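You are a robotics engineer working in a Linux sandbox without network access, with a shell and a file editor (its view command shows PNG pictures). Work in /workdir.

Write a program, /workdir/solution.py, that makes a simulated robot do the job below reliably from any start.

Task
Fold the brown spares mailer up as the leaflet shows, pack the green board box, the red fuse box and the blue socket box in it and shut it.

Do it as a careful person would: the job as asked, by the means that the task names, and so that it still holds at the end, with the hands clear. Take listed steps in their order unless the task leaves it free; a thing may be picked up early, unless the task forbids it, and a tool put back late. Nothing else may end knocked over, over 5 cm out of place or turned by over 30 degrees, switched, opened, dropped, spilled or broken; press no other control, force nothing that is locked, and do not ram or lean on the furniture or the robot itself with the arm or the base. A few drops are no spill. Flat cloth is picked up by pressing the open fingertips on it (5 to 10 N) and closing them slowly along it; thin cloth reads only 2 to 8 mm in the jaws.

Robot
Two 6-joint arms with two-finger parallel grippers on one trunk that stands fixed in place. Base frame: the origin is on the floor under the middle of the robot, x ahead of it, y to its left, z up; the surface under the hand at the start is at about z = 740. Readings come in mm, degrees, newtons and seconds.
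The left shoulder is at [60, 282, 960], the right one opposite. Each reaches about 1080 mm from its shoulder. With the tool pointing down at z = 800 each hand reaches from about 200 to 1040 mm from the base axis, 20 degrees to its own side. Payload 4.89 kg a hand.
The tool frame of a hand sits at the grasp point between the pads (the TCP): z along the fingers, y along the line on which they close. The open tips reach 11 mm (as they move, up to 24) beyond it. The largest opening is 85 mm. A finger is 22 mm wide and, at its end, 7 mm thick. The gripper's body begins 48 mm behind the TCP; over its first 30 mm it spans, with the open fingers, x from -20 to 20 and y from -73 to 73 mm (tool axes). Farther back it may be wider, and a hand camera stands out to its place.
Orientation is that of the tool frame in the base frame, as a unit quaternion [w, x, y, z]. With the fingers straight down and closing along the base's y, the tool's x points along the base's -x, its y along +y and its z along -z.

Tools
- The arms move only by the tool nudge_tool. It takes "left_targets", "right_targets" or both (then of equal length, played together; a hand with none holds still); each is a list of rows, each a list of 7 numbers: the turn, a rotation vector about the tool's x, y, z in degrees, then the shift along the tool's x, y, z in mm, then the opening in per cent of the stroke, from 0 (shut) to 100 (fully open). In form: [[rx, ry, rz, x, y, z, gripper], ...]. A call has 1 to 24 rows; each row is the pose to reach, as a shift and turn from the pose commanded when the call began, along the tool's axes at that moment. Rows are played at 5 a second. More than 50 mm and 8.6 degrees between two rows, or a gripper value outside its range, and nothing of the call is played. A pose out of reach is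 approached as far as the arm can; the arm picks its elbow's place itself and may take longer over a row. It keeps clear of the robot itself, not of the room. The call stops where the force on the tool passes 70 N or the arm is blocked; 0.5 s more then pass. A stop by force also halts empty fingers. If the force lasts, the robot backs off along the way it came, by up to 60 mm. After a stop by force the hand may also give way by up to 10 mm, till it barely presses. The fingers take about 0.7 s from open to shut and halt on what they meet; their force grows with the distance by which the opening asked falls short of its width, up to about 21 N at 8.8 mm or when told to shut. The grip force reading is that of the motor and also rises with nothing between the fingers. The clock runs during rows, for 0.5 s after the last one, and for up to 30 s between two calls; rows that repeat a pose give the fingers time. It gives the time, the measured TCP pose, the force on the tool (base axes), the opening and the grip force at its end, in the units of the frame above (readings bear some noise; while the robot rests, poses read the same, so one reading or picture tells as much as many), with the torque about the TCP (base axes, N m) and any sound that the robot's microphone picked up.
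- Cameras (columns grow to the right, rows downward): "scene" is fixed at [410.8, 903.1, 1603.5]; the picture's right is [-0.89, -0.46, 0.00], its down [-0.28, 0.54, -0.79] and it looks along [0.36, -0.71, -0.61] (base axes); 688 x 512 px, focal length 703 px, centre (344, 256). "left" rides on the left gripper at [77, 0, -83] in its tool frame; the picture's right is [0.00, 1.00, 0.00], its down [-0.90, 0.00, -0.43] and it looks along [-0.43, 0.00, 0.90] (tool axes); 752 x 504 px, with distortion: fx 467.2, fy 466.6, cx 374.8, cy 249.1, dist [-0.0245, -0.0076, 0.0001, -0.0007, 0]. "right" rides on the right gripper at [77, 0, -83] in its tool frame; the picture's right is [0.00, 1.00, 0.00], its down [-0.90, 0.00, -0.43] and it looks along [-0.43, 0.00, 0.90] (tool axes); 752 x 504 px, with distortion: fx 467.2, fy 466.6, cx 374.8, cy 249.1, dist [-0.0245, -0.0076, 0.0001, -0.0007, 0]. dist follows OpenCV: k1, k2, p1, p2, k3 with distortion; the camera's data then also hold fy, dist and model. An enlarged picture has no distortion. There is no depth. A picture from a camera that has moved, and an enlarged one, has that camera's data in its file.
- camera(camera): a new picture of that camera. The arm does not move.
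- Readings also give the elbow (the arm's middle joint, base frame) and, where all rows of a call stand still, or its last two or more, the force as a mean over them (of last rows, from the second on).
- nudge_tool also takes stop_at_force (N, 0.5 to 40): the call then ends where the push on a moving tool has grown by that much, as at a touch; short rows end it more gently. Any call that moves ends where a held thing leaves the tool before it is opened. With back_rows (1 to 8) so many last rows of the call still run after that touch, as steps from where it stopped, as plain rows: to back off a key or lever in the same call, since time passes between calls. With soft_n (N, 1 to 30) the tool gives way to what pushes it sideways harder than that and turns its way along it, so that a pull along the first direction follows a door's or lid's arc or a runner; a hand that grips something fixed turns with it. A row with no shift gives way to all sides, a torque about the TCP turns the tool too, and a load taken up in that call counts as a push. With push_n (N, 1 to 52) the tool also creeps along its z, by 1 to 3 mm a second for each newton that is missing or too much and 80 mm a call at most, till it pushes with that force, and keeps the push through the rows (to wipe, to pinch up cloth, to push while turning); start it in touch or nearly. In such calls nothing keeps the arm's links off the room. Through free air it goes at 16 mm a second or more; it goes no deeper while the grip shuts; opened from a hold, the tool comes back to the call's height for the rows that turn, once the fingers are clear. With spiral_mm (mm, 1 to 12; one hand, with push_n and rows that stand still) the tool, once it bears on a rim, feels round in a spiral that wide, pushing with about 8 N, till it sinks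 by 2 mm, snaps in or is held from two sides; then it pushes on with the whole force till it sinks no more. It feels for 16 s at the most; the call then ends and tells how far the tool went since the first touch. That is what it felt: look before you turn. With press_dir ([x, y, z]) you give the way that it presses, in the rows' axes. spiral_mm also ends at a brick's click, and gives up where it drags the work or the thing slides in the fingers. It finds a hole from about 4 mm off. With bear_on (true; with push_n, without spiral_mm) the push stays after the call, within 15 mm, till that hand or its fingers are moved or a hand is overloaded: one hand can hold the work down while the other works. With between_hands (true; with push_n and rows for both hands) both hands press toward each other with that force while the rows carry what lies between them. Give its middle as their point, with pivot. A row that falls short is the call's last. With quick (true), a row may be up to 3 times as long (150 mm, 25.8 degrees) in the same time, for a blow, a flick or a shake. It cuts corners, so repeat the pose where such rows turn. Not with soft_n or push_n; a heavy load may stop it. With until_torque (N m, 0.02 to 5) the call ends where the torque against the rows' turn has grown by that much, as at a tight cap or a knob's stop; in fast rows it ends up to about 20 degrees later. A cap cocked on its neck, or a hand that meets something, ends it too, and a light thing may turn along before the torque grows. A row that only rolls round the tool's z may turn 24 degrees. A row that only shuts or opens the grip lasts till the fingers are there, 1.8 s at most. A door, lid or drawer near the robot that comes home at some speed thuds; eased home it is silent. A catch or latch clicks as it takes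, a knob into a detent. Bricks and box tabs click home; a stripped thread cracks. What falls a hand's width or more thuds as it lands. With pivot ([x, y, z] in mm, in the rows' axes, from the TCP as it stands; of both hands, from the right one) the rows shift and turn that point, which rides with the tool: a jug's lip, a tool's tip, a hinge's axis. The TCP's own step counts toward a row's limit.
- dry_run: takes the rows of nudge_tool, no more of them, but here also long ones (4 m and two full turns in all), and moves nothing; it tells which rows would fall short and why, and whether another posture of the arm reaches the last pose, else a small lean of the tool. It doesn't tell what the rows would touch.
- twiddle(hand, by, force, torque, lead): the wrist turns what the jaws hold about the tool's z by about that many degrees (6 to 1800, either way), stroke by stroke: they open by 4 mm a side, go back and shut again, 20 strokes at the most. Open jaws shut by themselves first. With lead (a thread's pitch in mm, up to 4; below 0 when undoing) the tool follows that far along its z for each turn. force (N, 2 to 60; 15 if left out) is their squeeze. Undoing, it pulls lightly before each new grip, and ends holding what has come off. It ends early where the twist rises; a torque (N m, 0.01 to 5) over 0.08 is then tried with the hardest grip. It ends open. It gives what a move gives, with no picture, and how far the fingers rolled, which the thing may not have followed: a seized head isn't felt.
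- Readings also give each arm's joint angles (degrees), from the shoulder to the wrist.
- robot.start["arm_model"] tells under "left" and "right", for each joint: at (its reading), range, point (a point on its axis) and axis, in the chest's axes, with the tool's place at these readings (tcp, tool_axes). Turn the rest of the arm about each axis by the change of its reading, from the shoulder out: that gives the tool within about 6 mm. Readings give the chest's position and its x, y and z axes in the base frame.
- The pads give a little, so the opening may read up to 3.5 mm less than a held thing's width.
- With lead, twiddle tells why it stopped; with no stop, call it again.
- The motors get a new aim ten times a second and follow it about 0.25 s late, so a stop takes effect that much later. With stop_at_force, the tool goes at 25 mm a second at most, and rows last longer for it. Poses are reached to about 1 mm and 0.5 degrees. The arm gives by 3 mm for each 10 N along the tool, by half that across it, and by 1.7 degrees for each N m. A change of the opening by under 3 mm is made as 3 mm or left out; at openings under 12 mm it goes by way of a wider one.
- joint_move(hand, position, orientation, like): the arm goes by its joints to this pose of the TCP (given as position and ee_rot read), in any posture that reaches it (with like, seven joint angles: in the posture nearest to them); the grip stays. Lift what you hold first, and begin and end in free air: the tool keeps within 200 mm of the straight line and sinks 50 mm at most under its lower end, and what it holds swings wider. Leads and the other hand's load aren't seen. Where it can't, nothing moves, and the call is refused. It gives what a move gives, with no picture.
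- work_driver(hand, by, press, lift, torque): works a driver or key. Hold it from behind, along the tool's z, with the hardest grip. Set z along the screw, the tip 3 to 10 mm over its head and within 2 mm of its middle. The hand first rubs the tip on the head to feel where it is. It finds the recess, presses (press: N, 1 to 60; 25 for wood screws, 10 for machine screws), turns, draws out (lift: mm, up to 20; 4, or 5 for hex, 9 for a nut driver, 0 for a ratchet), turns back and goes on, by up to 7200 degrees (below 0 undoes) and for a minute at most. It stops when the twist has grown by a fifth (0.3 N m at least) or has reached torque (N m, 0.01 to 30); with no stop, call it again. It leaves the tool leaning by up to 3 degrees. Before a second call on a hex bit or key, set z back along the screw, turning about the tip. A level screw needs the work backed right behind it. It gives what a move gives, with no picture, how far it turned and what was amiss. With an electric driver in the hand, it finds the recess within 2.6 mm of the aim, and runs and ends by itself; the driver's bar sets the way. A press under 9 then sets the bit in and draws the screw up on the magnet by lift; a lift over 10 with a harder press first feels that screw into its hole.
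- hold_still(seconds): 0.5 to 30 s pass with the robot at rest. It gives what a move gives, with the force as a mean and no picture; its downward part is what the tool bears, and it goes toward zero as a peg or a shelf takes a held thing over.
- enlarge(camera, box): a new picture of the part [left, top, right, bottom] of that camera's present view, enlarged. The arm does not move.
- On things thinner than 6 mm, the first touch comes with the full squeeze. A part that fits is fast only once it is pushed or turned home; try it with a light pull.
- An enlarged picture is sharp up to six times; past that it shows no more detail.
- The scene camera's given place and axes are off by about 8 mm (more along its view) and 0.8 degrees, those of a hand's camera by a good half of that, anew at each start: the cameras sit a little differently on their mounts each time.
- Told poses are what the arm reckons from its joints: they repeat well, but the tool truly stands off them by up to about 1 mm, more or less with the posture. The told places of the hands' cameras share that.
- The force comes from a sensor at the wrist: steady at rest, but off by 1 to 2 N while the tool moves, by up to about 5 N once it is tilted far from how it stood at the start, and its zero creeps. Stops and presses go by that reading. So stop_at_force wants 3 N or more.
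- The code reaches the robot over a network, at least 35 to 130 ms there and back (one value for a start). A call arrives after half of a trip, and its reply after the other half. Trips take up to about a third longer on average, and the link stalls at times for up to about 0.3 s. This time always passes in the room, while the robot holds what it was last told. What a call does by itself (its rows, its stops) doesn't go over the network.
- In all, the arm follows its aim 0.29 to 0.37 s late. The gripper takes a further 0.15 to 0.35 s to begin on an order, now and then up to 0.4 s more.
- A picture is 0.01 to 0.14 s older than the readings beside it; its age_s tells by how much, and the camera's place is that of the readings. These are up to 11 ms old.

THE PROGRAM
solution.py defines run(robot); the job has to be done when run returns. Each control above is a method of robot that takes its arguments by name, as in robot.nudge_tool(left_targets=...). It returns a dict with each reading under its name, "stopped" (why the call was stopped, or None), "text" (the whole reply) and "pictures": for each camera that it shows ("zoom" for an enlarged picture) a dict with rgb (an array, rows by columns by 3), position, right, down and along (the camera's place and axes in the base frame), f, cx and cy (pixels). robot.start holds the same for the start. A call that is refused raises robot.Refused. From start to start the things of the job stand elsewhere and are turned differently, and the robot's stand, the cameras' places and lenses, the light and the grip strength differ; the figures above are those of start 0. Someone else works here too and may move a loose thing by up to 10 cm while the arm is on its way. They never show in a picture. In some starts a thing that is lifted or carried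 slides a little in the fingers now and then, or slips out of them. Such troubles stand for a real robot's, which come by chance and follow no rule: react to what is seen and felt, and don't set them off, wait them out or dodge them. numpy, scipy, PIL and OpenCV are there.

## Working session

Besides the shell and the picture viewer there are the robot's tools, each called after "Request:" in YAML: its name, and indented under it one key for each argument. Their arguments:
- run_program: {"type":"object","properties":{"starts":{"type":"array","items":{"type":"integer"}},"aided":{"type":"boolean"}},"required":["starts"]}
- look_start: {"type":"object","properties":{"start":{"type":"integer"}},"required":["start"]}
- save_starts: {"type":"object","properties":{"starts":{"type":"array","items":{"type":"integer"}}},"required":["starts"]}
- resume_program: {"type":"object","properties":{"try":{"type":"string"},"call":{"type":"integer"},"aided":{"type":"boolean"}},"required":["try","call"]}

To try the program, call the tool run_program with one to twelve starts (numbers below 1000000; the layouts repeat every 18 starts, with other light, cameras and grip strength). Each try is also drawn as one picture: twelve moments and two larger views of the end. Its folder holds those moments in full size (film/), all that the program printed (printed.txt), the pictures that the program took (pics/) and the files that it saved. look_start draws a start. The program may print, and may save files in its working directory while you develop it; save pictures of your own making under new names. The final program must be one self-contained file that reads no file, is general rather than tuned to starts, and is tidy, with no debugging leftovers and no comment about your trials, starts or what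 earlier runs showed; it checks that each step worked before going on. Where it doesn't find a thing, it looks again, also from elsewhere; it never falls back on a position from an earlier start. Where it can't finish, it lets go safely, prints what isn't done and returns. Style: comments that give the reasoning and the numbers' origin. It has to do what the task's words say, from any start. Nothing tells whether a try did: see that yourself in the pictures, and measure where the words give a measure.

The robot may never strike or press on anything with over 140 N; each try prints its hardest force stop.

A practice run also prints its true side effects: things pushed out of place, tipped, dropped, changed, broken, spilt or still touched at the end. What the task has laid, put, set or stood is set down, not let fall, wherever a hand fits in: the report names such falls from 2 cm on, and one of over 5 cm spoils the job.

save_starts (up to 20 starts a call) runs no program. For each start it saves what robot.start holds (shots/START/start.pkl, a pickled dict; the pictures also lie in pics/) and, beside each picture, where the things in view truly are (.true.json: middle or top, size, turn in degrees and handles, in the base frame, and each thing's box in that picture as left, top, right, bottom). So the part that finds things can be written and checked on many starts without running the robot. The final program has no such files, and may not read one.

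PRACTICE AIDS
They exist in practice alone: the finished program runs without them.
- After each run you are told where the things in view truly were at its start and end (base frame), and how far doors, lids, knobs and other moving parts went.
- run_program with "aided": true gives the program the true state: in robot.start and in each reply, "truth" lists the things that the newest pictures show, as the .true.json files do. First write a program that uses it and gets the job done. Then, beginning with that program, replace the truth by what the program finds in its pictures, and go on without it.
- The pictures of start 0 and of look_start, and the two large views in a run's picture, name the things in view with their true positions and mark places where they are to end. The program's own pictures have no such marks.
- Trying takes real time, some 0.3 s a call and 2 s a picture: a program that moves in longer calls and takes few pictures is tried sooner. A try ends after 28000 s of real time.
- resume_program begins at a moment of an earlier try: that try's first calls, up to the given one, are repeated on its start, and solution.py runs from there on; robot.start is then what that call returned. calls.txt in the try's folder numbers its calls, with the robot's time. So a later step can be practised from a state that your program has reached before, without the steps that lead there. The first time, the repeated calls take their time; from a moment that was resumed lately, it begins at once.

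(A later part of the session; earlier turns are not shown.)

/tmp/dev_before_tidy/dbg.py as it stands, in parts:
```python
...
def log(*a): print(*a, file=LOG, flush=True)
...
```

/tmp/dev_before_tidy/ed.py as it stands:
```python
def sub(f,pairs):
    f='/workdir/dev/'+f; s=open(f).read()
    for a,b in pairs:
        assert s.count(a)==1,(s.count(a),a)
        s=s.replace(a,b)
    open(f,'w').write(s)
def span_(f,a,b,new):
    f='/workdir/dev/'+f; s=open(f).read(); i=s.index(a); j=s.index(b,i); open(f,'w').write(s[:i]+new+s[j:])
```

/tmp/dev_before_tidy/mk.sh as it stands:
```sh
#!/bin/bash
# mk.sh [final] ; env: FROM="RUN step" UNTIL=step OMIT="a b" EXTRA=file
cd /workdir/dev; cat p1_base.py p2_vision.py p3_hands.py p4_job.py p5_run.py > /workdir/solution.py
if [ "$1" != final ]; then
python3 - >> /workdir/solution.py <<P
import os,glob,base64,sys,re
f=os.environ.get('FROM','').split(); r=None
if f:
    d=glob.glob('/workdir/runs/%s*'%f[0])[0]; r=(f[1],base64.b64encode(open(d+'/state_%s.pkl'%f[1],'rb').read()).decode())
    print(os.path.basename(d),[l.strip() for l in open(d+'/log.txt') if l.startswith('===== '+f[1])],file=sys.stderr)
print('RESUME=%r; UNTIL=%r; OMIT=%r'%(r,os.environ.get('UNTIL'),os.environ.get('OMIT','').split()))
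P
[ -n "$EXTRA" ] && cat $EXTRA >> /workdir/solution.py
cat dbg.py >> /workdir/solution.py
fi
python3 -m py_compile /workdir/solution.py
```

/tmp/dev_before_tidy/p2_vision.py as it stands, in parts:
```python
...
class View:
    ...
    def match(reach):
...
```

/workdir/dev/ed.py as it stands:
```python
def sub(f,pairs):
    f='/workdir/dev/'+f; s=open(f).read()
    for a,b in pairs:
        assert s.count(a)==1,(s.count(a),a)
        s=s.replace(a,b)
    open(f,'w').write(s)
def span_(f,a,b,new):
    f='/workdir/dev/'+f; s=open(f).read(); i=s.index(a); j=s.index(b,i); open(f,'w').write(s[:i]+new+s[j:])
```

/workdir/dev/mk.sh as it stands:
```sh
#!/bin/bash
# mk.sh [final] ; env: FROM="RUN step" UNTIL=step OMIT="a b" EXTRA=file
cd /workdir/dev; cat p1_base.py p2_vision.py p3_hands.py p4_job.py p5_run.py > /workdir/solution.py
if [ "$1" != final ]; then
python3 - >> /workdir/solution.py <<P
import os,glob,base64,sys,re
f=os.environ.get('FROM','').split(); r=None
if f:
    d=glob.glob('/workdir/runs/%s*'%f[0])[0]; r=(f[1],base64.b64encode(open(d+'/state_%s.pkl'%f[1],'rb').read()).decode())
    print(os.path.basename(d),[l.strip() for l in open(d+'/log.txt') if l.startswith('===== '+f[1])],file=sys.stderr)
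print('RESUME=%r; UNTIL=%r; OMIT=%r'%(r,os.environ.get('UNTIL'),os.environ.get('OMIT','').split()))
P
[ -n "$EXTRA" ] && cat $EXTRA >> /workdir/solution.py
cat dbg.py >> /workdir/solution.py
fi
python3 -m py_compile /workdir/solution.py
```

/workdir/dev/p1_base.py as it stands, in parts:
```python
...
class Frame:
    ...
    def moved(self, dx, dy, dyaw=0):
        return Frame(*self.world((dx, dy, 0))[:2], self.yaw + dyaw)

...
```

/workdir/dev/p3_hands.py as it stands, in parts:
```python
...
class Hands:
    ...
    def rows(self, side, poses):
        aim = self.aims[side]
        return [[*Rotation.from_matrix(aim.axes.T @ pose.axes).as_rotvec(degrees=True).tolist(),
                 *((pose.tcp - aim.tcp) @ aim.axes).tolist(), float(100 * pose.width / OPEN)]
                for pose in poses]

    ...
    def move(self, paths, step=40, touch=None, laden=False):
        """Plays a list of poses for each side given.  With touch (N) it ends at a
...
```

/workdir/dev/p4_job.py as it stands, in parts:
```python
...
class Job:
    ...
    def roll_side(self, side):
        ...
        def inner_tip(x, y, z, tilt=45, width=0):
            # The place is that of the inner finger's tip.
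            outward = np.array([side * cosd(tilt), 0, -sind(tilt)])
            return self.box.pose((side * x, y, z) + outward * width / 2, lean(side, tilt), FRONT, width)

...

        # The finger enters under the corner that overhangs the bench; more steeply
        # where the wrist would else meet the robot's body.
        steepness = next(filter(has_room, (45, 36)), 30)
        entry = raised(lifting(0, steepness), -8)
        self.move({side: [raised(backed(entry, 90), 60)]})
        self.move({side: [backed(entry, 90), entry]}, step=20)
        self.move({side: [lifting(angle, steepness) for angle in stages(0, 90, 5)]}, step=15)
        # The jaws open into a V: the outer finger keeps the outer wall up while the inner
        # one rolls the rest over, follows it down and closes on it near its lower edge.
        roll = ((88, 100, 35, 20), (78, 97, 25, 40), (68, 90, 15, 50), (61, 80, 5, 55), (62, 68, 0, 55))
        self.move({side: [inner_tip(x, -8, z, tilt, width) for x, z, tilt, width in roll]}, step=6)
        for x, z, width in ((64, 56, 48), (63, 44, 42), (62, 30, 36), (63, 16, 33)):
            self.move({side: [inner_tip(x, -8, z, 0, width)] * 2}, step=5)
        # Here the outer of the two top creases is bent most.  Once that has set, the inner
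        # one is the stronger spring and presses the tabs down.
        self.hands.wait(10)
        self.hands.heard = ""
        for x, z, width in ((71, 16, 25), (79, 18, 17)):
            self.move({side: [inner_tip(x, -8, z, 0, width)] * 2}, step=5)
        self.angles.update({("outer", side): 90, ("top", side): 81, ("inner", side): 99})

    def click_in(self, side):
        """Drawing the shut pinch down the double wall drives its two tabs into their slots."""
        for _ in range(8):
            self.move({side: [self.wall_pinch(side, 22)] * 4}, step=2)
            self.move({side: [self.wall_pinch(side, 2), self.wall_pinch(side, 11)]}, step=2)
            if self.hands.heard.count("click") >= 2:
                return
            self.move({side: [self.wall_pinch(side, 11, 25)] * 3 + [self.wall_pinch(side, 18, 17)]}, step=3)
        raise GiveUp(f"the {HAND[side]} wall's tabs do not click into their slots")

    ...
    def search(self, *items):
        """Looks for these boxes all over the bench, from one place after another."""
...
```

```bash
cd /workdir; cat > dev/roll2.py <<'E'
"""outer/top/inner angles after each call of the roll's second half"""
import sys,glob,re
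for d in sorted(glob.glob('/workdir/runs/*'),key=lambda d:[int(x) for x in re.findall(r'\d+',d)])[-int(sys.argv[1]):]:
    A={}; rows={}
    try: L=open(d+'/log.txt').read().split('\n')
    except: continue
    for l in L:
        if l.startswith('SEE'): continue
        A.update((k,int(v)) for k,v in re.findall(r'\b([lr]?[a-z]{2})=(-?\d+)',l.split('|')[-1]))
        if ' roll_side' in l or ' click_in' in l:
            s='r' if 'l' in rows and A.get('row',0)>60 else 'l'
            if A.get(s+'wt',0)<30: continue
            m=re.search(r'M (-?\d+) (-?\d+)',l); h=re.search(r'\|%s (-?\d+) (-?\d+) (-?\d+)'%s,l)
            if s not in rows: rows[s]=['dx%+d b%d f%d e%s/%s:'%((int(m[1]) if m else 0)*(1 if s=='r' else -1),A.get('bw',0),A.get('fw',0),A.get(s+'be'),A.get(s+'fe'))]
            t='%d/%d/%d'%(A.get(s+'ow',0),A.get(s+'wt',0),A.get(s+'iw',0))+('*' if 'heard' in l else '')
            if t!=rows[s][-1]: rows[s].append(t)
    for s,r in rows.items(): print(d.split('/')[-1][:13].replace('start',''),s,*r[:int(sys.argv[2]) if len(sys.argv)>2 else 10])
E
python3 dev/roll2.py 24 6
```

```text
041_20 l dx+1 b87 f87 e89/88: 88/74/12 88/95/12 88/98/26 88/98/41 88/98/53
041_20 r dx+0 b89 f87 e89/89: 88/75/12 86/94/12 89/98/28 89/98/43 89/98/54
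042_24 l dx+1 b88 f89 e89/89: 88/72/12 85/94/12 87/89/36 87/98/42 87/98/53
042_24 r dx+1 b88 f89 e89/90: 88/75/12 86/94/12 88/97/29 88/97/44 88/97/54
042_26 l dx-1 b85 f85 e88/88: 88/74/12 85/93/12 89/98/29 89/98/44 89/98/57
042_26 r dx+0 b87 f88 e89/88: 88/74/12 85/94/12 89/98/28 89/98/44 89/98/55
042_27 l dx+0 b91 f88 e89/89: 88/59/30 84/77/34 84/74/57 87/67/77 87/69/85
042_28 l dx+1 b88 f87 e89/88: 87/75/12 85/94/12 89/98/26 89/98/42 89/98/53
042_28 r dx+0 b91 f89 e89/90: 88/73/12 85/94/12 89/97/28 89/97/42 89/97/54
042_29 l dx+0 b86 f89 e89/88: 88/75/12 86/94/12 88/97/29 88/97/42 88/97/54
042_29 r dx+2 b88 f91 e89/90: 87/75/12 85/94/12 88/94/29 88/98/41 88/98/53
042_30 l dx+1 b86 f87 e89/88: 88/73/12 85/93/12 88/95/31 88/98/42 88/98/54
042_30 r dx+0 b88 f89 e89/89: 88/75/12 86/94/12 89/98/28 89/98/43 89/98/54
043_32 l dx+0 b87 f88 e89/88: 88/73/12 85/94/12 85/87/39 89/98/42 89/98/54
043_32 r dx+0 b89 f90 e89/90: 88/74/12 85/94/12 85/89/38 89/98/43 89/98/54
043_33 l dx-1 b87 f84 e89/89: 89/72/12 86/94/12 88/98/27 88/98/44 88/98/55
043_33 r dx+1 b90 f86 e89/88: 88/75/12 85/94/12 88/94/35 88/98/43 88/98/54
043_34 l dx+0 b88 f87 e89/89: 88/72/12 86/94/12 88/98/28 88/98/42 88/98/54
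043_34 r dx+1 b90 f89 e89/87: 88/76/12 85/93/14 88/93/36 88/98/43 88/98/54
043_42 l dx+1 b86 f85 e89/88: 88/74/12 86/94/12 86/91/34 89/98/42 89/98/54
043_42 r dx+1 b89 f88 e89/88: 87/75/12 85/94/12 87/90/36 87/98/42 87/98/54
043_45 l dx+0 b88 f85 e89/89: 88/73/12 86/94/12 88/98/27 88/98/42 88/98/53
043_45 r dx+1 b88 f87 e89/89: 88/74/12 85/94/12 89/98/26 89/98/42 89/98/54
046_36 l dx-1 b85 f88 e89/89: 88/74/12 85/94/12 88/94/34 88/98/43 88/98/55
046_36 r dx+1 b88 f89 e89/89: 87/76/12 85/94/12 87/90/37 87/98/44 87/98/54
046_37 l dx+0 b87 f87 e89/88: 87/77/12 85/94/12 88/98/30 88/98/44 88/98/55
046_37 r dx-1 b90 f89 e89/88: 88/74/12 85/94/12 88/98/30 88/98/44 88/98/55
046_38 l dx+1 b85 f84 e89/90: 88/73/12 86/92/12 86/94/32 88/97/44 88/97/55
046_38 r dx+0 b87 f87 e89/88: 87/74/12 87/94/12 87/91/33 87/98/40 87/98/53
046_39 l dx-1 b86 f87 e89/89: 88/74/12 85/94/12 88/98/29 88/98/45 88/98/56
046_39 r dx+0 b88 f88 e89/89: 88/75/12 86/95/12 88/98/29 88/98/44 88/98/55
046_43 l dx+0 b88 f90 e89/89: 88/75/12 85/94/12 90/98/27 90/98/42 90/98/54
046_43 r dx+0 b88 f90 e89/89: 88/74/12 85/93/12 89/98/28 89/98/44 89/98/55
046_67 l dx+1 b86 f85 e89/89: 88/74/12 85/94/12 89/98/27 89/98/42 89/98/54
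046_67 r dx+0 b89 f87 e89/89: 88/75/12 86/94/12 90/98/26 90/98/41 90/98/53
050_1012 l dx+2 b88 f90 e89/88: 88/74/12 84/90/18 84/78/51 87/72/71 87/77/77
050_1027 l dx-1 b87 f84 e89/88: 88/74/12 85/88/18 88/94/34 88/94/47 88/94/58
050_1027 r dx+0 b90 f88 e89/88: 88/74/12 85/93/12 88/96/30 88/96/44 88/96/56
050_1036 l dx-1 b84 f86 e88/88: 87/76/12 84/92/14 87/90/39 87/98/46 87/98/56
050_1036 r dx+0 b86 f88 e89/89: 88/73/12 85/93/12 88/93/36 88/98/44 88/98/55
```

```bash
cd /workdir; cp -r dev /tmp/dev_before_roll; cat > /tmp/e.py <<'E'
exec(open('/workdir/dev/ed.py').read())
span_('p4_job.py',"        # The jaws open into a V:","        # Here the outer of the two top creases",
'''        # The jaws open into a V, and the inner finger rolls the panel over till it lies level.
        roll = ((88, 100, 35, 20), (78, 97, 25, 40), (68, 90, 15, 50), (61, 80, 12, 50), (62, 68, 12, 46))
        self.move({side: [inner_tip(x, -8, z, tilt, width) for x, z, tilt, width in roll]}, step=6)
        # On the way down, the outer finger keeps the outer wall (its face is at 94.5 mm) upright.
        # Leaning out, that would let the panel lever over the ears and bend at the wrong crease.
        for x, z, tilt in ((63, 66, 12), (63, 56, 10), (62, 44, 5), (62, 30, 0), (62, 16, 0)):
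            self.move({side: [inner_tip(x, -8, z, tilt, 33)] * 2}, step=5)
''')
E
python3 /tmp/e.py; FROM="050_start1012 lock_sides" UNTIL=lock_sides dev/mk.sh
```

```text
050_start1012 ['===== lock_sides after call 104']
```

Request:
resume_program:
  try: "050_start1012"
  call: 104
  aided: true

```text
start 1012: the program ran to its end; ended at 384 s after 51 calls; force stops 0; side effects: none; picture: runs/051_start1012/film.png
truly, at the start (base frame, mm): brown spares mailer middle [728.0, -108.0, 741.0], turned -91.0 degrees; green board box middle [811.0, 345.0, 748.0], turned -120.0 degrees; brown spares mailer inside top [732.0, -108.0, 743.0], turned -91.0 degrees; red fuse box middle [915.0, -387.0, 748.0], turned 154.0 degrees; blue socket box middle [957.0, -276.0, 748.0], turned -110.0 degrees; brown spares mailer right inner wall middle [725.0, -299.0, 741.0], turned to 0.0 degrees (shut 90.0, open 0.0); brown spares mailer right wall top middle [726.0, -266.0, 741.0], turned to 0.0 degrees (shut 90.0, open 0.0); brown spares mailer right front ear middle [643.0, -220.0, 741.0], turned to -0.0 degrees (shut 90.0, open 0.0); brown spares mailer right outer wall middle [726.0, -232.0, 741.0], turned to -0.0 degrees (shut 90.0, open 0.0); brown spares mailer left inner wall middle [731.0, 83.0, 741.0], turned to 0.0 degrees (shut 90.0, open 0.0); brown spares mailer right back ear middle [809.0, -223.0, 741.0], turned to 0.0 degrees (shut 90.0, open 0.0); brown spares mailer left front ear middle [646.0, 7.0, 741.0], turned to -0.0 degrees (shut 90.0, open 0.0); brown spares mailer left wall top middle [730.0, 50.0, 741.0], turned to 0.0 degrees (shut 90.0, open 0.0); brown spares mailer left outer wall middle [730.0, 16.0, 741.0],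 turned to -0.0 degrees (shut 90.0, open 0.0); brown spares mailer front wall middle [644.0, -107.0, 741.0], turned to -0.0 degrees (shut 90.0, open 0.0); brown spares mailer right lid wing middle [894.0, -215.0, 741.0], turned to 0.0 degrees (shut 90.0, open 0.0)
truly, at the end (base frame, mm): brown spares mailer middle [704.0, -2.0, 741.0], turned -90.0 degrees; green board box middle [811.0, 345.0, 748.0], turned -120.0 degrees; brown spares mailer inside top [708.0, -2.0, 743.0], turned -90.0 degrees; red fuse box middle [915.0, -387.0, 748.0], turned 154.0 degrees; blue socket box middle [957.0, -276.0, 748.0], turned -110.0 degrees; brown spares mailer right lid wing middle [759.0, -107.0, 855.0], turned to 0.0 degrees (shut 90.0, open 0.0); brown spares mailer tuck flap middle [759.0, -3.0, 934.0], turned to 1.3 degrees (shut 90.0, open 0.0); brown spares mailer left lid wing middle [760.0, 102.0, 855.0], turned to 0.0 degrees (shut 90.0, open 0.0); brown spares mailer right wall top middle [704.0, -93.0, 803.0], turned to 80.1 degrees (shut 90.0, open 0.0); brown spares mailer left wall top middle [705.0, 88.0, 803.0], turned to 80.9 degrees (shut 90.0, open 0.0); brown spares mailer lid middle [759.0, -3.0, 855.0], turned to 0.3 degrees (shut 90.0, open 0.0); brown spares mailer right outer wall middle [704.0, -96.0, 772.0], turned to 89.6 degrees (shut 90.0, open 0.0); brown spares mailer right front ear middle [674.0, -92.0, 770.0], turned to 89.5 degrees (shut 90.0, open 0.0); brown spares mailer right inner wall middle [704.0, -89.0, 774.0], turned to 99.1 degrees (shut 90.0, open 0.0); brown spares mailer left outer wall middle [705.0, 91.0, 772.0], turned to 89.6 degrees (shut 90.0, open 0.0); brown spares mailer left front ear middle [675.0, 88.0, 770.0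], turned to 89.5 degrees (shut 90.0, open 0.0)
truly, parts that move: brown spares mailer right inner wall turns from 90 (shut) to 0 (open) degrees: 0 at the start, 0 to 109.2 on the way, 99.1 at the end; brown spares mailer right wall top turns from 90 (shut) to 0 (open) degrees: 0 at the start, -0.3 to 99.5 on the way, 80.1 at the end; brown spares mailer right front ear turns from 90 (shut) to 0 (open) degrees: -0 at the start, -0 to 153.8 on the way, 89.5 at the end; brown spares mailer right outer wall turns from 90 (shut) to 0 (open) degrees: -0 at the start, -0 to 90.4 on the way, 89.6 at the end; brown spares mailer left inner wall turns from 90 (shut) to 0 (open) degrees: 0 at the start, 0 to 110.6 on the way, 98.3 at the end; brown spares mailer right back ear turns from 90 (shut) to 0 (open) degrees: 0 at the start, -5.2 to 141.8 on the way, 89.5 at the end; brown spares mailer left front ear turns from 90 (shut) to 0 (open) degrees: -0 at the start, -0 to 149.9 on the way, 89.5 at the end; brown spares mailer left wall top turns from 90 (shut) to 0 (open) degrees: 0 at the start, 0 to 99.6 on the way, 80.9 at the end
The mailer is folded, packed and shut.
```

```bash
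cd /workdir; python3 dev/roll2.py 1 14; grep -E "roll_side|click_in" runs/051_start1012/log.txt | cut -c1-150 | sed -n '3,18p'
```

```text
051_1012 l dx+2 b89 f90 e89/88: 89/72/12 89/77/9 89/94/9 89/100/22 89/100/42 89/100/53 89/97/64 89/83/84 89/70/111 89/80/100* 89/80/100
051_1012 r dx+0 b89 f90 e89/90: 88/74/12 88/78/9 90/94/9 90/100/24 90/100/42 90/100/52 90/93/63 90/96/63 90/85/81 90/71/109 90/78/101 90/80/101*
116 roll_side:991 |l -101 -7 101 F-3 -2 -2 w0|r 89 6 12 F0 1 10 w3 | M -2 2 2 y-0.6 t0|lbe=89 liw=6 low=84 lwt=6
117 roll_side:994 |l -85 -8 64 F0 1 1 w46|r 89 6 12 F-1 1 11 w3 | M -2 1 2 y-0.6 t0|liw=12 low=89 lwt=72
118 roll_side:998 |l -80 -7 63 F0 -1 1 w34|r 89 6 12 F0 1 10 w3 | M -2 1 2 y-0.6 t0|liw=9 lwt=77
119 roll_side:998 |l -80 -8 54 F0 0 1 w34|r 89 6 12 F0 1 10 w3 | M -2 1 2 y-0.6 t0|lwt=94
120 roll_side:998 |l -79 -7 45 F0 0 3 w34|r 89 6 12 F-1 2 10 w3 | M -2 1 2 y-0.6 t0|lfe=90 liw=22 lwt=100
121 roll_side:998 |l -80 -7 32 F-3 0 4 w32|r 89 6 12 F0 2 11 w3 | M -2 1 2 y-0.6 t0|liw=42
122 roll_side:998 |l -80 -7 18 F-4 0 4 w32|r 89 6 12 F0 2 11 w3 | M -2 1 2 y-0.6 t0|liw=53
123 roll_side:1001 |l -80 -7 17 F-3 1 4 w32|r 89 6 12 F0 2 10 w3 | M -2 1 1 y-0.6 t0|
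124 roll_side:1004 |l -84 -7 16 F1 0 0 w25 | M -2 1 2 y-0.6 t0|liw=64 lwt=97 STOP stopped in row 3 (left hand): the held thing left the tool; the comm
125 roll_side:1004 |l -84 -9 16 F-1 0 1 w26|r 89 6 12 F-1 -1 12 w3 | M -2 1 2 y0.4 t0|
126 roll_side:1004 |l -87 -9 18 F4 0 -1 w20|r 89 7 12 F-1 -1 12 w3 | M -2 1 2 y0.4 t1|liw=84 lwt=83
127 click_in:1010 |l -91 -8 21 F-2 1 -4 w9|r 90 7 12 F2 -1 12 w3 | M -2 1 3 y0.4 t1|liw=111 lwt=70
128 click_in:1011 |l -91 -7 16 F-3 -1 12 w9|r 90 7 11 F0 1 11 w3 | M -1 1 2 y0.4 t0|liw=100 lwt=80 heard: click, click
132 roll_side:989 |r 274 -47 86 F0 1 -2 w0 | M 0 1 2 y0.4 t0|
133 roll_side:990 |r 210 -47 -39 F1 1 -1 w0 | M 0 1 2 y0.4 t0|
134 roll_side:991 |r 101 -8 100 F2 0 0 w0 | M 0 2 2 y0.4 t0|rbe=89 riw=6 row=84 rwt=6
```

```bash
cd /workdir; cat > /tmp/x.py <<'E'
OFF=3
_rs=Job.roll_side
def _roll(s,side):
    b=s.box; s.box=b.moved(-side*OFF,0); _rs(s,side); s.box=b
Job.roll_side=_roll
E
FROM="050_start1012 lock_sides" UNTIL=lock_sides EXTRA=/tmp/x.py dev/mk.sh
```

```text
050_start1012 ['===== lock_sides after call 104']
```

Request:
resume_program:
  try: "050_start1012"
  call: 104
  aided: true

```text
start 1012: the program ran to its end; ended at 383 s after 51 calls; force stops 0; side effects: none; picture: runs/052_start1012/film.png
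truly, at the start (base frame, mm): brown spares mailer middle [728.0, -108.0, 741.0], turned -91.0 degrees; green board box middle [811.0, 345.0, 748.0], turned -120.0 degrees; brown spares mailer inside top [732.0, -108.0, 743.0], turned -91.0 degrees; red fuse box middle [915.0, -387.0, 748.0], turned 154.0 degrees; blue socket box middle [957.0, -276.0, 748.0], turned -110.0 degrees; brown spares mailer right inner wall middle [725.0, -299.0, 741.0], turned to 0.0 degrees (shut 90.0, open 0.0); brown spares mailer right wall top middle [726.0, -266.0, 741.0], turned to 0.0 degrees (shut 90.0, open 0.0); brown spares mailer right front ear middle [643.0, -220.0, 741.0], turned to -0.0 degrees (shut 90.0, open 0.0); brown spares mailer right outer wall middle [726.0, -232.0, 741.0], turned to -0.0 degrees (shut 90.0, open 0.0); brown spares mailer left inner wall middle [731.0, 83.0, 741.0], turned to 0.0 degrees (shut 90.0, open 0.0); brown spares mailer right back ear middle [809.0, -223.0, 741.0], turned to 0.0 degrees (shut 90.0, open 0.0); brown spares mailer left front ear middle [646.0, 7.0, 741.0], turned to -0.0 degrees (shut 90.0, open 0.0); brown spares mailer left wall top middle [730.0, 50.0, 741.0], turned to 0.0 degrees (shut 90.0, open 0.0); brown spares mailer left outer wall middle [730.0, 16.0, 741.0], turned to -0.0 degrees (shut 90.0, open 0.0); brown spares mailer front wall middle [644.0, -107.0, 741.0], turned to -0.0 degrees (shut 90.0, open 0.0); brown spares mailer right lid wing middle [894.0, -215.0, 741.0], turned to 0.0 degrees (shut 90.0, open 0.0)
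truly, at the end (base frame, mm): brown spares mailer middle [704.0, -1.0, 741.0], turned -90.0 degrees; green board box middle [811.0, 345.0, 748.0], turned -120.0 degrees; brown spares mailer inside top [708.0, -1.0, 743.0], turned -90.0 degrees; red fuse box middle [915.0, -387.0, 748.0], turned 154.0 degrees; blue socket box middle [957.0, -276.0, 748.0], turned -110.0 degrees; brown spares mailer right lid wing middle [759.0, -106.0, 855.0], turned to 0.0 degrees (shut 90.0, open 0.0); brown spares mailer tuck flap middle [760.0, -1.0, 934.0], turned to 1.3 degrees (shut 90.0, open 0.0); brown spares mailer left lid wing middle [760.0, 103.0, 855.0], turned to 0.0 degrees (shut 90.0, open 0.0); brown spares mailer right wall top middle [703.0, -91.0, 803.0], turned to 80.8 degrees (shut 90.0, open 0.0); brown spares mailer left wall top middle [704.0, 89.0, 803.0], turned to 81.0 degrees (shut 90.0, open 0.0); brown spares mailer lid middle [759.0, -1.0, 855.0], turned to 0.3 degrees (shut 90.0, open 0.0); brown spares mailer right outer wall middle [703.0, -95.0, 772.0], turned to 89.6 degrees (shut 90.0, open 0.0); brown spares mailer right front ear middle [673.0, -91.0, 771.0], turned to 89.5 degrees (shut 90.0, open 0.0); brown spares mailer right inner wall middle [703.0, -87.0, 774.0], turned to 98.5 degrees (shut 90.0, open 0.0); brown spares mailer left outer wall middle [704.0, 92.0, 772.0], turned to 89.6 degrees (shut 90.0, open 0.0); brown spares mailer left front ear middle [674.0, 89.0, 771.0], turned to 89.5 degrees (shut 90.0, open 0.0)
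truly, parts that move: brown spares mailer right inner wall turns from 90 (shut) to 0 (open) degrees: 0 at the start, 0 to 109.9 on the way, 98.5 at the end; brown spares mailer right wall top turns from 90 (shut) to 0 (open) degrees: 0 at the start, -0.2 to 99.6 on the way, 80.8 at the end; brown spares mailer right front ear turns from 90 (shut) to 0 (open) degrees: -0 at the start, -0 to 91 on the way, 89.5 at the end; brown spares mailer right outer wall turns from 90 (shut) to 0 (open) degrees: -0 at the start, -0 to 90.4 on the way, 89.6 at the end; brown spares mailer left inner wall turns from 90 (shut) to 0 (open) degrees: 0 at the start, 0 to 109.2 on the way, 98.3 at the end; brown spares mailer right back ear turns from 90 (shut) to 0 (open) degrees: 0 at the start, 0 to 91 on the way, 89.5 at the end; brown spares mailer left front ear turns from 90 (shut) to 0 (open) degrees: -0 at the start, -0 to 90.3 on the way, 89.5 at the end; brown spares mailer left wall top turns from 90 (shut) to 0 (open) degrees: 0 at the start, 0 to 99.5 on the way, 81 at the end
The mailer is folded, packed and shut.
```

```bash
cd /workdir; python3 dev/roll2.py 1 14; sed -i 's/OFF=3/OFF=-3/' /tmp/x.py; FROM="050_start1012 lock_sides" UNTIL=lock_sides EXTRA=/tmp/x.py dev/mk.sh
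```

```text
052_1012 l dx+5 b85 f87 e89/88: 89/73/12 89/77/9 89/91/9 89/100/21 89/100/40 89/100/52 89/100/62 89/85/80 89/71/109 89/79/100 89/79/100* 89/79/100 89/81/100
052_1012 r dx+3 b88 f89 e89/90: 89/72/12 89/78/9 89/96/9 89/100/19 89/100/37 89/100/49 89/100/60 89/95/67 89/70/110 89/81/100*050_start1012 ['===== lock_sides after call 104']
```

Request:
resume_program:
  try: "050_start1012"
  call: 104
  aided: true

```text
start 1012: the program ran to its end; ended at 404 s after 57 calls; force stops 0; side effects: none; picture: runs/053_start1012/film.png
truly, at the start (base frame, mm): brown spares mailer middle [728.0, -108.0, 741.0], turned -91.0 degrees; green board box middle [811.0, 345.0, 748.0], turned -120.0 degrees; brown spares mailer inside top [732.0, -108.0, 743.0], turned -91.0 degrees; red fuse box middle [915.0, -387.0, 748.0], turned 154.0 degrees; blue socket box middle [957.0, -276.0, 748.0], turned -110.0 degrees; brown spares mailer right inner wall middle [725.0, -299.0, 741.0], turned to 0.0 degrees (shut 90.0, open 0.0); brown spares mailer right wall top middle [726.0, -266.0, 741.0], turned to 0.0 degrees (shut 90.0, open 0.0); brown spares mailer right front ear middle [643.0, -220.0, 741.0], turned to -0.0 degrees (shut 90.0, open 0.0); brown spares mailer right outer wall middle [726.0, -232.0, 741.0], turned to -0.0 degrees (shut 90.0, open 0.0); brown spares mailer left inner wall middle [731.0, 83.0, 741.0], turned to 0.0 degrees (shut 90.0, open 0.0); brown spares mailer right back ear middle [809.0, -223.0, 741.0], turned to 0.0 degrees (shut 90.0, open 0.0); brown spares mailer left front ear middle [646.0, 7.0, 741.0], turned to -0.0 degrees (shut 90.0, open 0.0); brown spares mailer left wall top middle [730.0, 50.0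, 741.0], turned to 0.0 degrees (shut 90.0, open 0.0); brown spares mailer left outer wall middle [730.0, 16.0, 741.0], turned to -0.0 degrees (shut 90.0, open 0.0); brown spares mailer front wall middle [644.0, -107.0, 741.0], turned to -0.0 degrees (shut 90.0, open 0.0); brown spares mailer right lid wing middle [894.0, -215.0, 741.0], turned to 0.0 degrees (shut 90.0, open 0.0)
truly, at the end (base frame, mm): brown spares mailer middle [705.0, -2.0, 741.0], turned -90.0 degrees; green board box middle [811.0, 345.0, 748.0], turned -120.0 degrees; brown spares mailer inside top [709.0, -2.0, 743.0], turned -90.0 degrees; red fuse box middle [915.0, -387.0, 748.0], turned 154.0 degrees; blue socket box middle [957.0, -276.0, 748.0], turned -110.0 degrees; brown spares mailer right lid wing middle [760.0, -107.0, 855.0], turned to 0.0 degrees (shut 90.0, open 0.0); brown spares mailer tuck flap middle [761.0, -3.0, 934.0], turned to 1.3 degrees (shut 90.0, open 0.0); brown spares mailer left lid wing middle [762.0, 102.0, 855.0], turned to 0.0 degrees (shut 90.0, open 0.0); brown spares mailer right wall top middle [705.0, -92.0, 803.0], turned to 80.2 degrees (shut 90.0, open 0.0); brown spares mailer left wall top middle [706.0, 88.0, 803.0], turned to 80.6 degrees (shut 90.0, open 0.0); brown spares mailer lid middle [761.0, -3.0, 855.0], turned to 0.3 degrees (shut 90.0, open 0.0); brown spares mailer right outer wall middle [705.0, -96.0, 772.0], turned to 89.6 degrees (shut 90.0, open 0.0); brown spares mailer right front ear middle [675.0, -92.0, 771.0], turned to 89.5 degrees (shut 90.0, open 0.0); brown spares mailer right inner wall middle [705.0, -89.0, 774.0], turned to 99.0 degrees (shut 90.0, open 0.0); brown spares mailer left outer wall middle [706.0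, 91.0, 772.0], turned to 89.6 degrees (shut 90.0, open 0.0); brown spares mailer left front ear middle [676.0, 88.0, 771.0], turned to 89.5 degrees (shut 90.0, open 0.0)
truly, parts that move: brown spares mailer right inner wall turns from 90 (shut) to 0 (open) degrees: 0 at the start, 0 to 109.7 on the way, 99 at the end; brown spares mailer right wall top turns from 90 (shut) to 0 (open) degrees: 0 at the start, -0.2 to 98.9 on the way, 80.2 at the end; brown spares mailer right front ear turns from 90 (shut) to 0 (open) degrees: -0 at the start, -0 to 90.4 on the way, 89.5 at the end; brown spares mailer right outer wall turns from 90 (shut) to 0 (open) degrees: -0 at the start, -0 to 90 on the way, 89.6 at the end; brown spares mailer left inner wall turns from 90 (shut) to 0 (open) degrees: 0 at the start, 0 to 108.6 on the way, 98.7 at the end; brown spares mailer right back ear turns from 90 (shut) to 0 (open) degrees: 0 at the start, 0 to 90.5 on the way, 89.5 at the end; brown spares mailer left front ear turns from 90 (shut) to 0 (open) degrees: -0 at the start, -0 to 89.8 on the way, 89.5 at the end; brown spares mailer left wall top turns from 90 (shut) to 0 (open) degrees: 0 at the start, 0 to 98.8 on the way, 80.6 at the end
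The mailer is folded, packed and shut.
```

```bash
cd /workdir; python3 dev/roll2.py 1 14
```

```text
053_1012 l dx-1 b87 f89 e89/88: 89/71/12 89/79/10 89/95/10 89/99/26 89/99/45 89/99/55 89/99/63 89/84/82 89/72/109 89/74/105 89/76/103 89/79/103 89/79/100
053_1012 r dx-4 b90 f91 e89/90: 88/72/12 88/78/9 88/95/9 88/99/25 88/99/44 88/99/54 88/99/63 88/80/88 90/70/110 90/80/100*
```

```bash
cd /workdir; grep -E "hold_ears|roll_side:100|click_in" runs/053_start1012/log.txt | cut -c1-150 | sed -n '3,28p'; echo; grep -E "click_in" runs/046_start43/log.txt | cut -c1-150
```

```text
107 hold_ears:953 |r 89 11 30 F-1 2 14 w3 | M -3 -0 1 y-0.6 t0|
108 hold_ears:953 |r 88 10 29 F-1 -5 26 w3 | M -3 -0 1 y-0.6 t0|bw=70
109 hold_ears:953 |r 88 8 25 F0 -12 33 w3 | M -3 -0 2 y-0.6 t0|bw=76
110 hold_ears:953 |r 88 9 15 F0 -5 20 w3 | M -3 4 2 y-0.6 t0|bw=87 fw=89
111 hold_ears:954 |r 89 10 14 F-1 -2 8 w3 | M -3 4 2 y0.4 t0|
122 roll_side:1001 |l -79 -8 17 F1 0 0 w34|r 92 7 12 F-1 3 6 w3 | M 1 1 2 y-0.6 t0|
123 roll_side:1004 |l -82 -8 16 F4 0 0 w25|r 91 7 12 F-3 0 6 w3 | M 0 1 2 y-0.6 t0|liw=63
124 roll_side:1004 |l -87 -7 19 F5 0 0 w21|r 90 6 12 F-6 2 6 w3 | M -3 1 3 y-0.6 t1|liw=82 lwt=84 rfe=88
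125 click_in:1010 |l -91 -8 20 F-3 0 -4 w9|r 89 7 12 F1 2 6 w3 | M -2 1 3 y-0.6 t1|liw=109 lwt=72
126 click_in:1011 |l -91 -7 17 F-3 -3 13 w9|r 90 7 12 F1 3 6 w3 | M -1 1 2 y-0.6 t0|lfe=90 rfe=90
127 click_in:1014 |l -91 -8 18 F0 0 -1 w17|r 89 7 12 F0 4 7 w3 | M -1 1 2 y-0.6 t0|liw=105 lwt=74
128 click_in:1010 |l -91 -8 21 F-2 -1 0 w9|r 89 7 12 F2 2 7 w3 | M -1 1 2 y-0.6 t0|
129 click_in:1011 |l -90 -7 20 F-3 -3 18 w10|r 90 7 12 F0 3 6 w3 | M -1 2 2 y-0.6 t0|
130 click_in:1014 |l -91 -7 18 F-1 0 -1 w17|r 89 7 12 F1 2 6 w3 | M -1 1 2 y-0.6 t0|liw=103 lwt=76
131 click_in:1010 |l -90 -8 22 F-1 0 -1 w10|r 89 7 12 F2 3 6 w3 | M -1 1 2 y-0.6 t0|
132 click_in:1011 |l -90 -7 20 F-4 -7 20 w10|r 90 7 12 F1 2 5 w3 | M -1 2 1 y-0.6 t0|
133 click_in:1014 |l -90 -8 18 F0 0 -1 w17|r 89 7 12 F1 -1 7 w3 | M -1 1 2 y-0.6 t0|
134 click_in:1010 |l -91 -8 21 F-1 0 -1 w10|r 89 7 12 F1 2 7 w3 | M -1 1 2 y-0.6 t0|
135 click_in:1011 |l -90 -7 20 F-3 -4 18 w10|r 90 7 12 F1 1 6 w3 | M -1 2 2 y-0.6 t0|lwt=79
136 click_in:1014 |l -91 -8 19 F0 0 -1 w17|r 89 7 12 F1 3 7 w3 | M -1 1 2 y-0.6 t0|liw=100
137 click_in:1010 |l -91 -8 21 F-3 -1 -2 w10|r 89 7 12 F3 1 7 w3 | M -1 2 3 y-0.6 t1|
138 click_in:1011 |l -90 -7 18 F-3 -4 15 w10|r 90 7 12 F1 5 7 w3 | M -1 2 2 y-0.6 t0| heard: click, click
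151 roll_side:1001 |l -93 -8 18 F0 0 3 w9|r 77 -8 17 F-1 0 1 w33 | M -3 3 2 y0.4 t0|
152 roll_side:1004 |r 82 -9 17 F-4 0 -1 w25 | M -2 3 2 y-0.6 t0|riw=63
153 roll_side:1004 |l -91 -8 18 F4 1 2 w9|r 85 -9 19 F-6 0 0 w19 | M -1 3 2 y-0.6 t1|riw=88 rwt=80
154 click_in:1010 |r 90 -8 22 F2 0 -3 w9 | M -1 3 3 y0.4 t1|riw=110 row=90 rwt=70

180 click_in:1009 |l -90 -8 21 F-2 0 -2 w9|r 90 7 12 F0 -1 9 w3 | M -1 2 3 y-0.1 t1|liw=109 lwt=71
181 click_in:1010 |l -90 -8 17 F-3 -1 15 w9|r 90 7 12 F-1 1 9 w3 | M 0 2 2 y-0.1 t0|
182 click_in:1013 |l -90 -8 18 F0 0 0 w17|r 90 7 12 F-1 0 9 w3 | M 0 2 2 y-0.1 t0|liw=103 lwt=76
183 click_in:1009 |l -90 -8 21 F-1 0 0 w9|r 90 7 12 F0 0 9 w3 | M 0 2 2 y-0.1 t0|
184 click_in:1010 |l -90 -8 20 F-2 -5 20 w9|r 90 7 12 F-1 0 8 w3 | M 0 2 2 y-0.1 t0|
185 click_in:1013 |l -90 -9 18 F0 -1 0 w17|r 90 7 12 F-1 -1 9 w3 | M 0 1 2 y-0.1 t0|liw=101 lwt=78
186 click_in:1009 |l -90 -8 21 F1 0 -3 w9|r 90 7 12 F0 -2 9 w3 | M 0 1 3 y-0.1 t1|
187 click_in:1010 |l -90 -8 18 F-2 -4 16 w9|r 90 7 12 F-1 0 9 w3 | M 0 2 2 y-0.1 t0|
188 click_in:1013 |l -90 -9 18 F0 0 0 w17|r 90 7 12 F-1 -1 9 w3 | M 0 1 2 y-0.1 t0|
189 click_in:1009 |l -90 -8 21 F1 -1 0 w9|r 90 7 12 F-1 -1 9 w3 | M 0 2 3 y-0.1 t1| heard: click, click
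190 click_in:1010 |l -90 -8 19 F-2 -5 19 w9|r 90 7 12 F-1 -1 6 w3 | M 0 2 2 y-0.1 t0|
205 click_in:1009 |r 90 -8 21 F0 1 -3 w9 | M 0 3 4 y-0.1 t1|riw=109 rwt=71
206 click_in:1010 |r 90 -8 17 F1 -2 17 w9 | M 0 3 2 y-0.1 t0|riw=106 rwt=74
207 click_in:1013 |r 90 -8 17 F0 1 0 w17 | M 0 3 2 y-0.1 t0|riw=101 rwt=78
208 click_in:1009 |r 90 -8 21 F1 1 0 w9 | M 0 3 2 y-0.1 t0|
209 click_in:1010 |r 90 -7 21 F2 -3 23 w9 | M 0 3 2 y-0.1 t0|rwt=80 heard: click, click
```

```bash
cd /workdir; sed -i 's/        for _ in range(8):\n            self.move({side: \[self.wall_pinch/XX/' dev/p4_job.py; cat > /tmp/e.py <<'E'
exec(open('/workdir/dev/ed.py').read())
sub('p4_job.py',[('''        """Drawing the shut pinch down the double wall drives its two tabs into their slots."""
        for _ in range(8):
''','''        """Drawing the shut pinch down the double wall drives its two tabs into their slots.
        Where the ears hold the inner wall back by friction, each new grip gains a little."""
        for _ in range(12):
''')])
E
python3 /tmp/e.py; cat > dev/marg.py <<'E'
"""key values of each stage in the N newest full runs"""
import sys,glob,re
for d in sorted(glob.glob('/workdir/runs/*'),key=lambda d:[int(x) for x in re.findall(r'\d+',d)])[-int(sys.argv[1]):]:
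    try: L=open(d+'/log.txt').read().split('\n')
    except: continue
    if not any(l.startswith('===== survey') for l in L): continue
    A={}; o=[]; prev=''; P={}; lid=[]
    for l in L:
        m=re.match(r' *\d+ (\w+):',l); fn=m[1] if m else None
        if fn and fn!=prev:
            if fn=='look' and prev=='fold_back': o.append('b%s'%A.get('bw'))
            if fn=='look' and prev=='fold_front': o.append('f%s'%A.get('fw'))
            if prev=='fold_ears' and fn=='look': o.append('e'+'/'.join(str(A.get(k,'')) for k in ('rbe','rfe','lbe','lfe') if A.get(k,0)>20))
            if fn=='hold_ears': o.append('(b%s f%s)'%(A.get('bw'),A.get('fw')))
            if prev=='release' and fn=='look' and A.get('rlw',0)>20: o.append('w%s/%s'%(A.get('rlw'),A.get('llw','')))
            prev=fn
        if not l.startswith('SEE'): A.update((k,int(v)) for k,v in re.findall(r'\b([lr]?[a-z]{2})=(-?\d+)',l.split('|')[-1]))
        for k,x,y,z in re.findall(r'([GRB])\((-?\d+) (-?\d+) (-?\d+)',l): P[k]='%s,%s'%(x,y)
        if fn in('lower_lid','press_lid'):
            f=re.search(r'\|r \S+ \S+ \S+ F(-?\d+) (-?\d+) (-?\d+)',l)
            if f and A.get('lid',0)>40: lid.append(max(abs(int(v)) for v in f.groups()))
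    print(d.split('/')[-1].replace('start',''),*o,*P.values(),'lidF',max(lid or [0]))
E
python3 dev/marg.py 32
```

```text
039_20 b80 f78 e83/89 e83/89/81/88 (b68 f79) lidF 0
039_22 b80 f79 e81/89 e81/89/84/89 (b72 f79) w96/ w96/98 -34,0 40,-24 39,21 lidF 0
039_23 b80 f78 e82/89 e82/89/82/88 (b73 f79) w97/ w97/97 36,22 -37,2 36,-23 lidF 0
039_31 b80 f79 e83/89 e83/89/81/88 (b66 f79) -464,16 -358,101 lidF 0
042_24 b80 f78 e79/91 e79/91/83/86 (b68 f78) -252,302 lidF 0
042_26 b80 f80 e81/88 e81/88/82/88 (b70 f80) w94/ w94/99 35,-23 34,21 -37,0 lidF 0
042_27 b80 f79 e81/88 e81/88/84/89 (b72 f79) lidF 0
042_28 b81 f80 e83/90 e83/90/81/88 (b71 f80) w96/ w96/99 36,22 -35,1 42,-20 lidF 0
042_29 b80 f78 e81/90 e81/90/85/88 (b68 f78) w97/ w97/96 35,-21 -36,1 35,24 lidF 0
042_30 b80 f78 e80/90 e80/90/84/88 (b70 f78) w95/ w95/98 34,23 35,-24 -38,1 lidF 0
043_32 b80 f79 e81/90 e81/90/82/88 (b69 f79) w97/ w97/97 37,-23 -36,4 36,22 lidF 0
043_33 b80 f79 e81/88 e81/88/83/89 (b69 f79) w96/ w96/98 -36,2 37,-22 36,23 lidF 0
043_34 b80 f78 e81/87 e81/87/82/89 (b68 f79) w96/ w96/98 35,-23 -38,-1 36,20 lidF 0
043_42 b80 f79 e80/88 e80/88/86/88 (b72 f79) w96/ w96/98 41,-23 -37,2 35,18 lidF 0
043_45 b80 f80 e83/89 e83/89/84/89 (b74 f80) w98/ w98/97 -36,0 36,-24 38,21 lidF 0
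043_49 -466,16 lidF 0
046_36 b80 f80 e82/89 e82/89/83/89 (b69 f80) w98/ w98/95 -36,2 35,-22 36,21 lidF 4
046_37 b81 f79 e82/88 e82/88/82/88 (b71 f79) w99/ w99/97 -37,0 36,-24 36,20 lidF 8
046_38 b80 f80 e81/88 e81/88/83/90 (b69 f80) w97/ w97/97 -37,3 37,-21 36,24 lidF 4
046_39 b80 f78 e80/89 e80/89/82/87 (b69 f79) w96/ w96/98 -37,0 36,-26 34,20 lidF 4
046_43 b80 f80 e82/89 e82/89/82/89 (b69 f80) w96/ w96/97 36,-24 36,22 -37,2 lidF 5
046_67 b80 f78 e84/89 e84/89/82/89 (b68 f79) w97/ w97/97 35,19 -38,-1 35,-24 lidF 6
050_1012 b80 f79 e81/90 e81/90/83/88 (b68 f80) lidF 0
050_1027 b80 f80 e81/88 e81/88/80/85 (b76 f80) w97/ w97/97 -37,1 37,-25 37,21 lidF 5
050_1036 b80 f80 e81/89 e81/89/83/88 (b70 f81) w96/ w96/97 37,22 -38,2 37,-24 lidF 4
```

```bash
cd /workdir; dev/mk.sh; cp solution.py /tmp/sol_054.py
```

```text
(no output)
```

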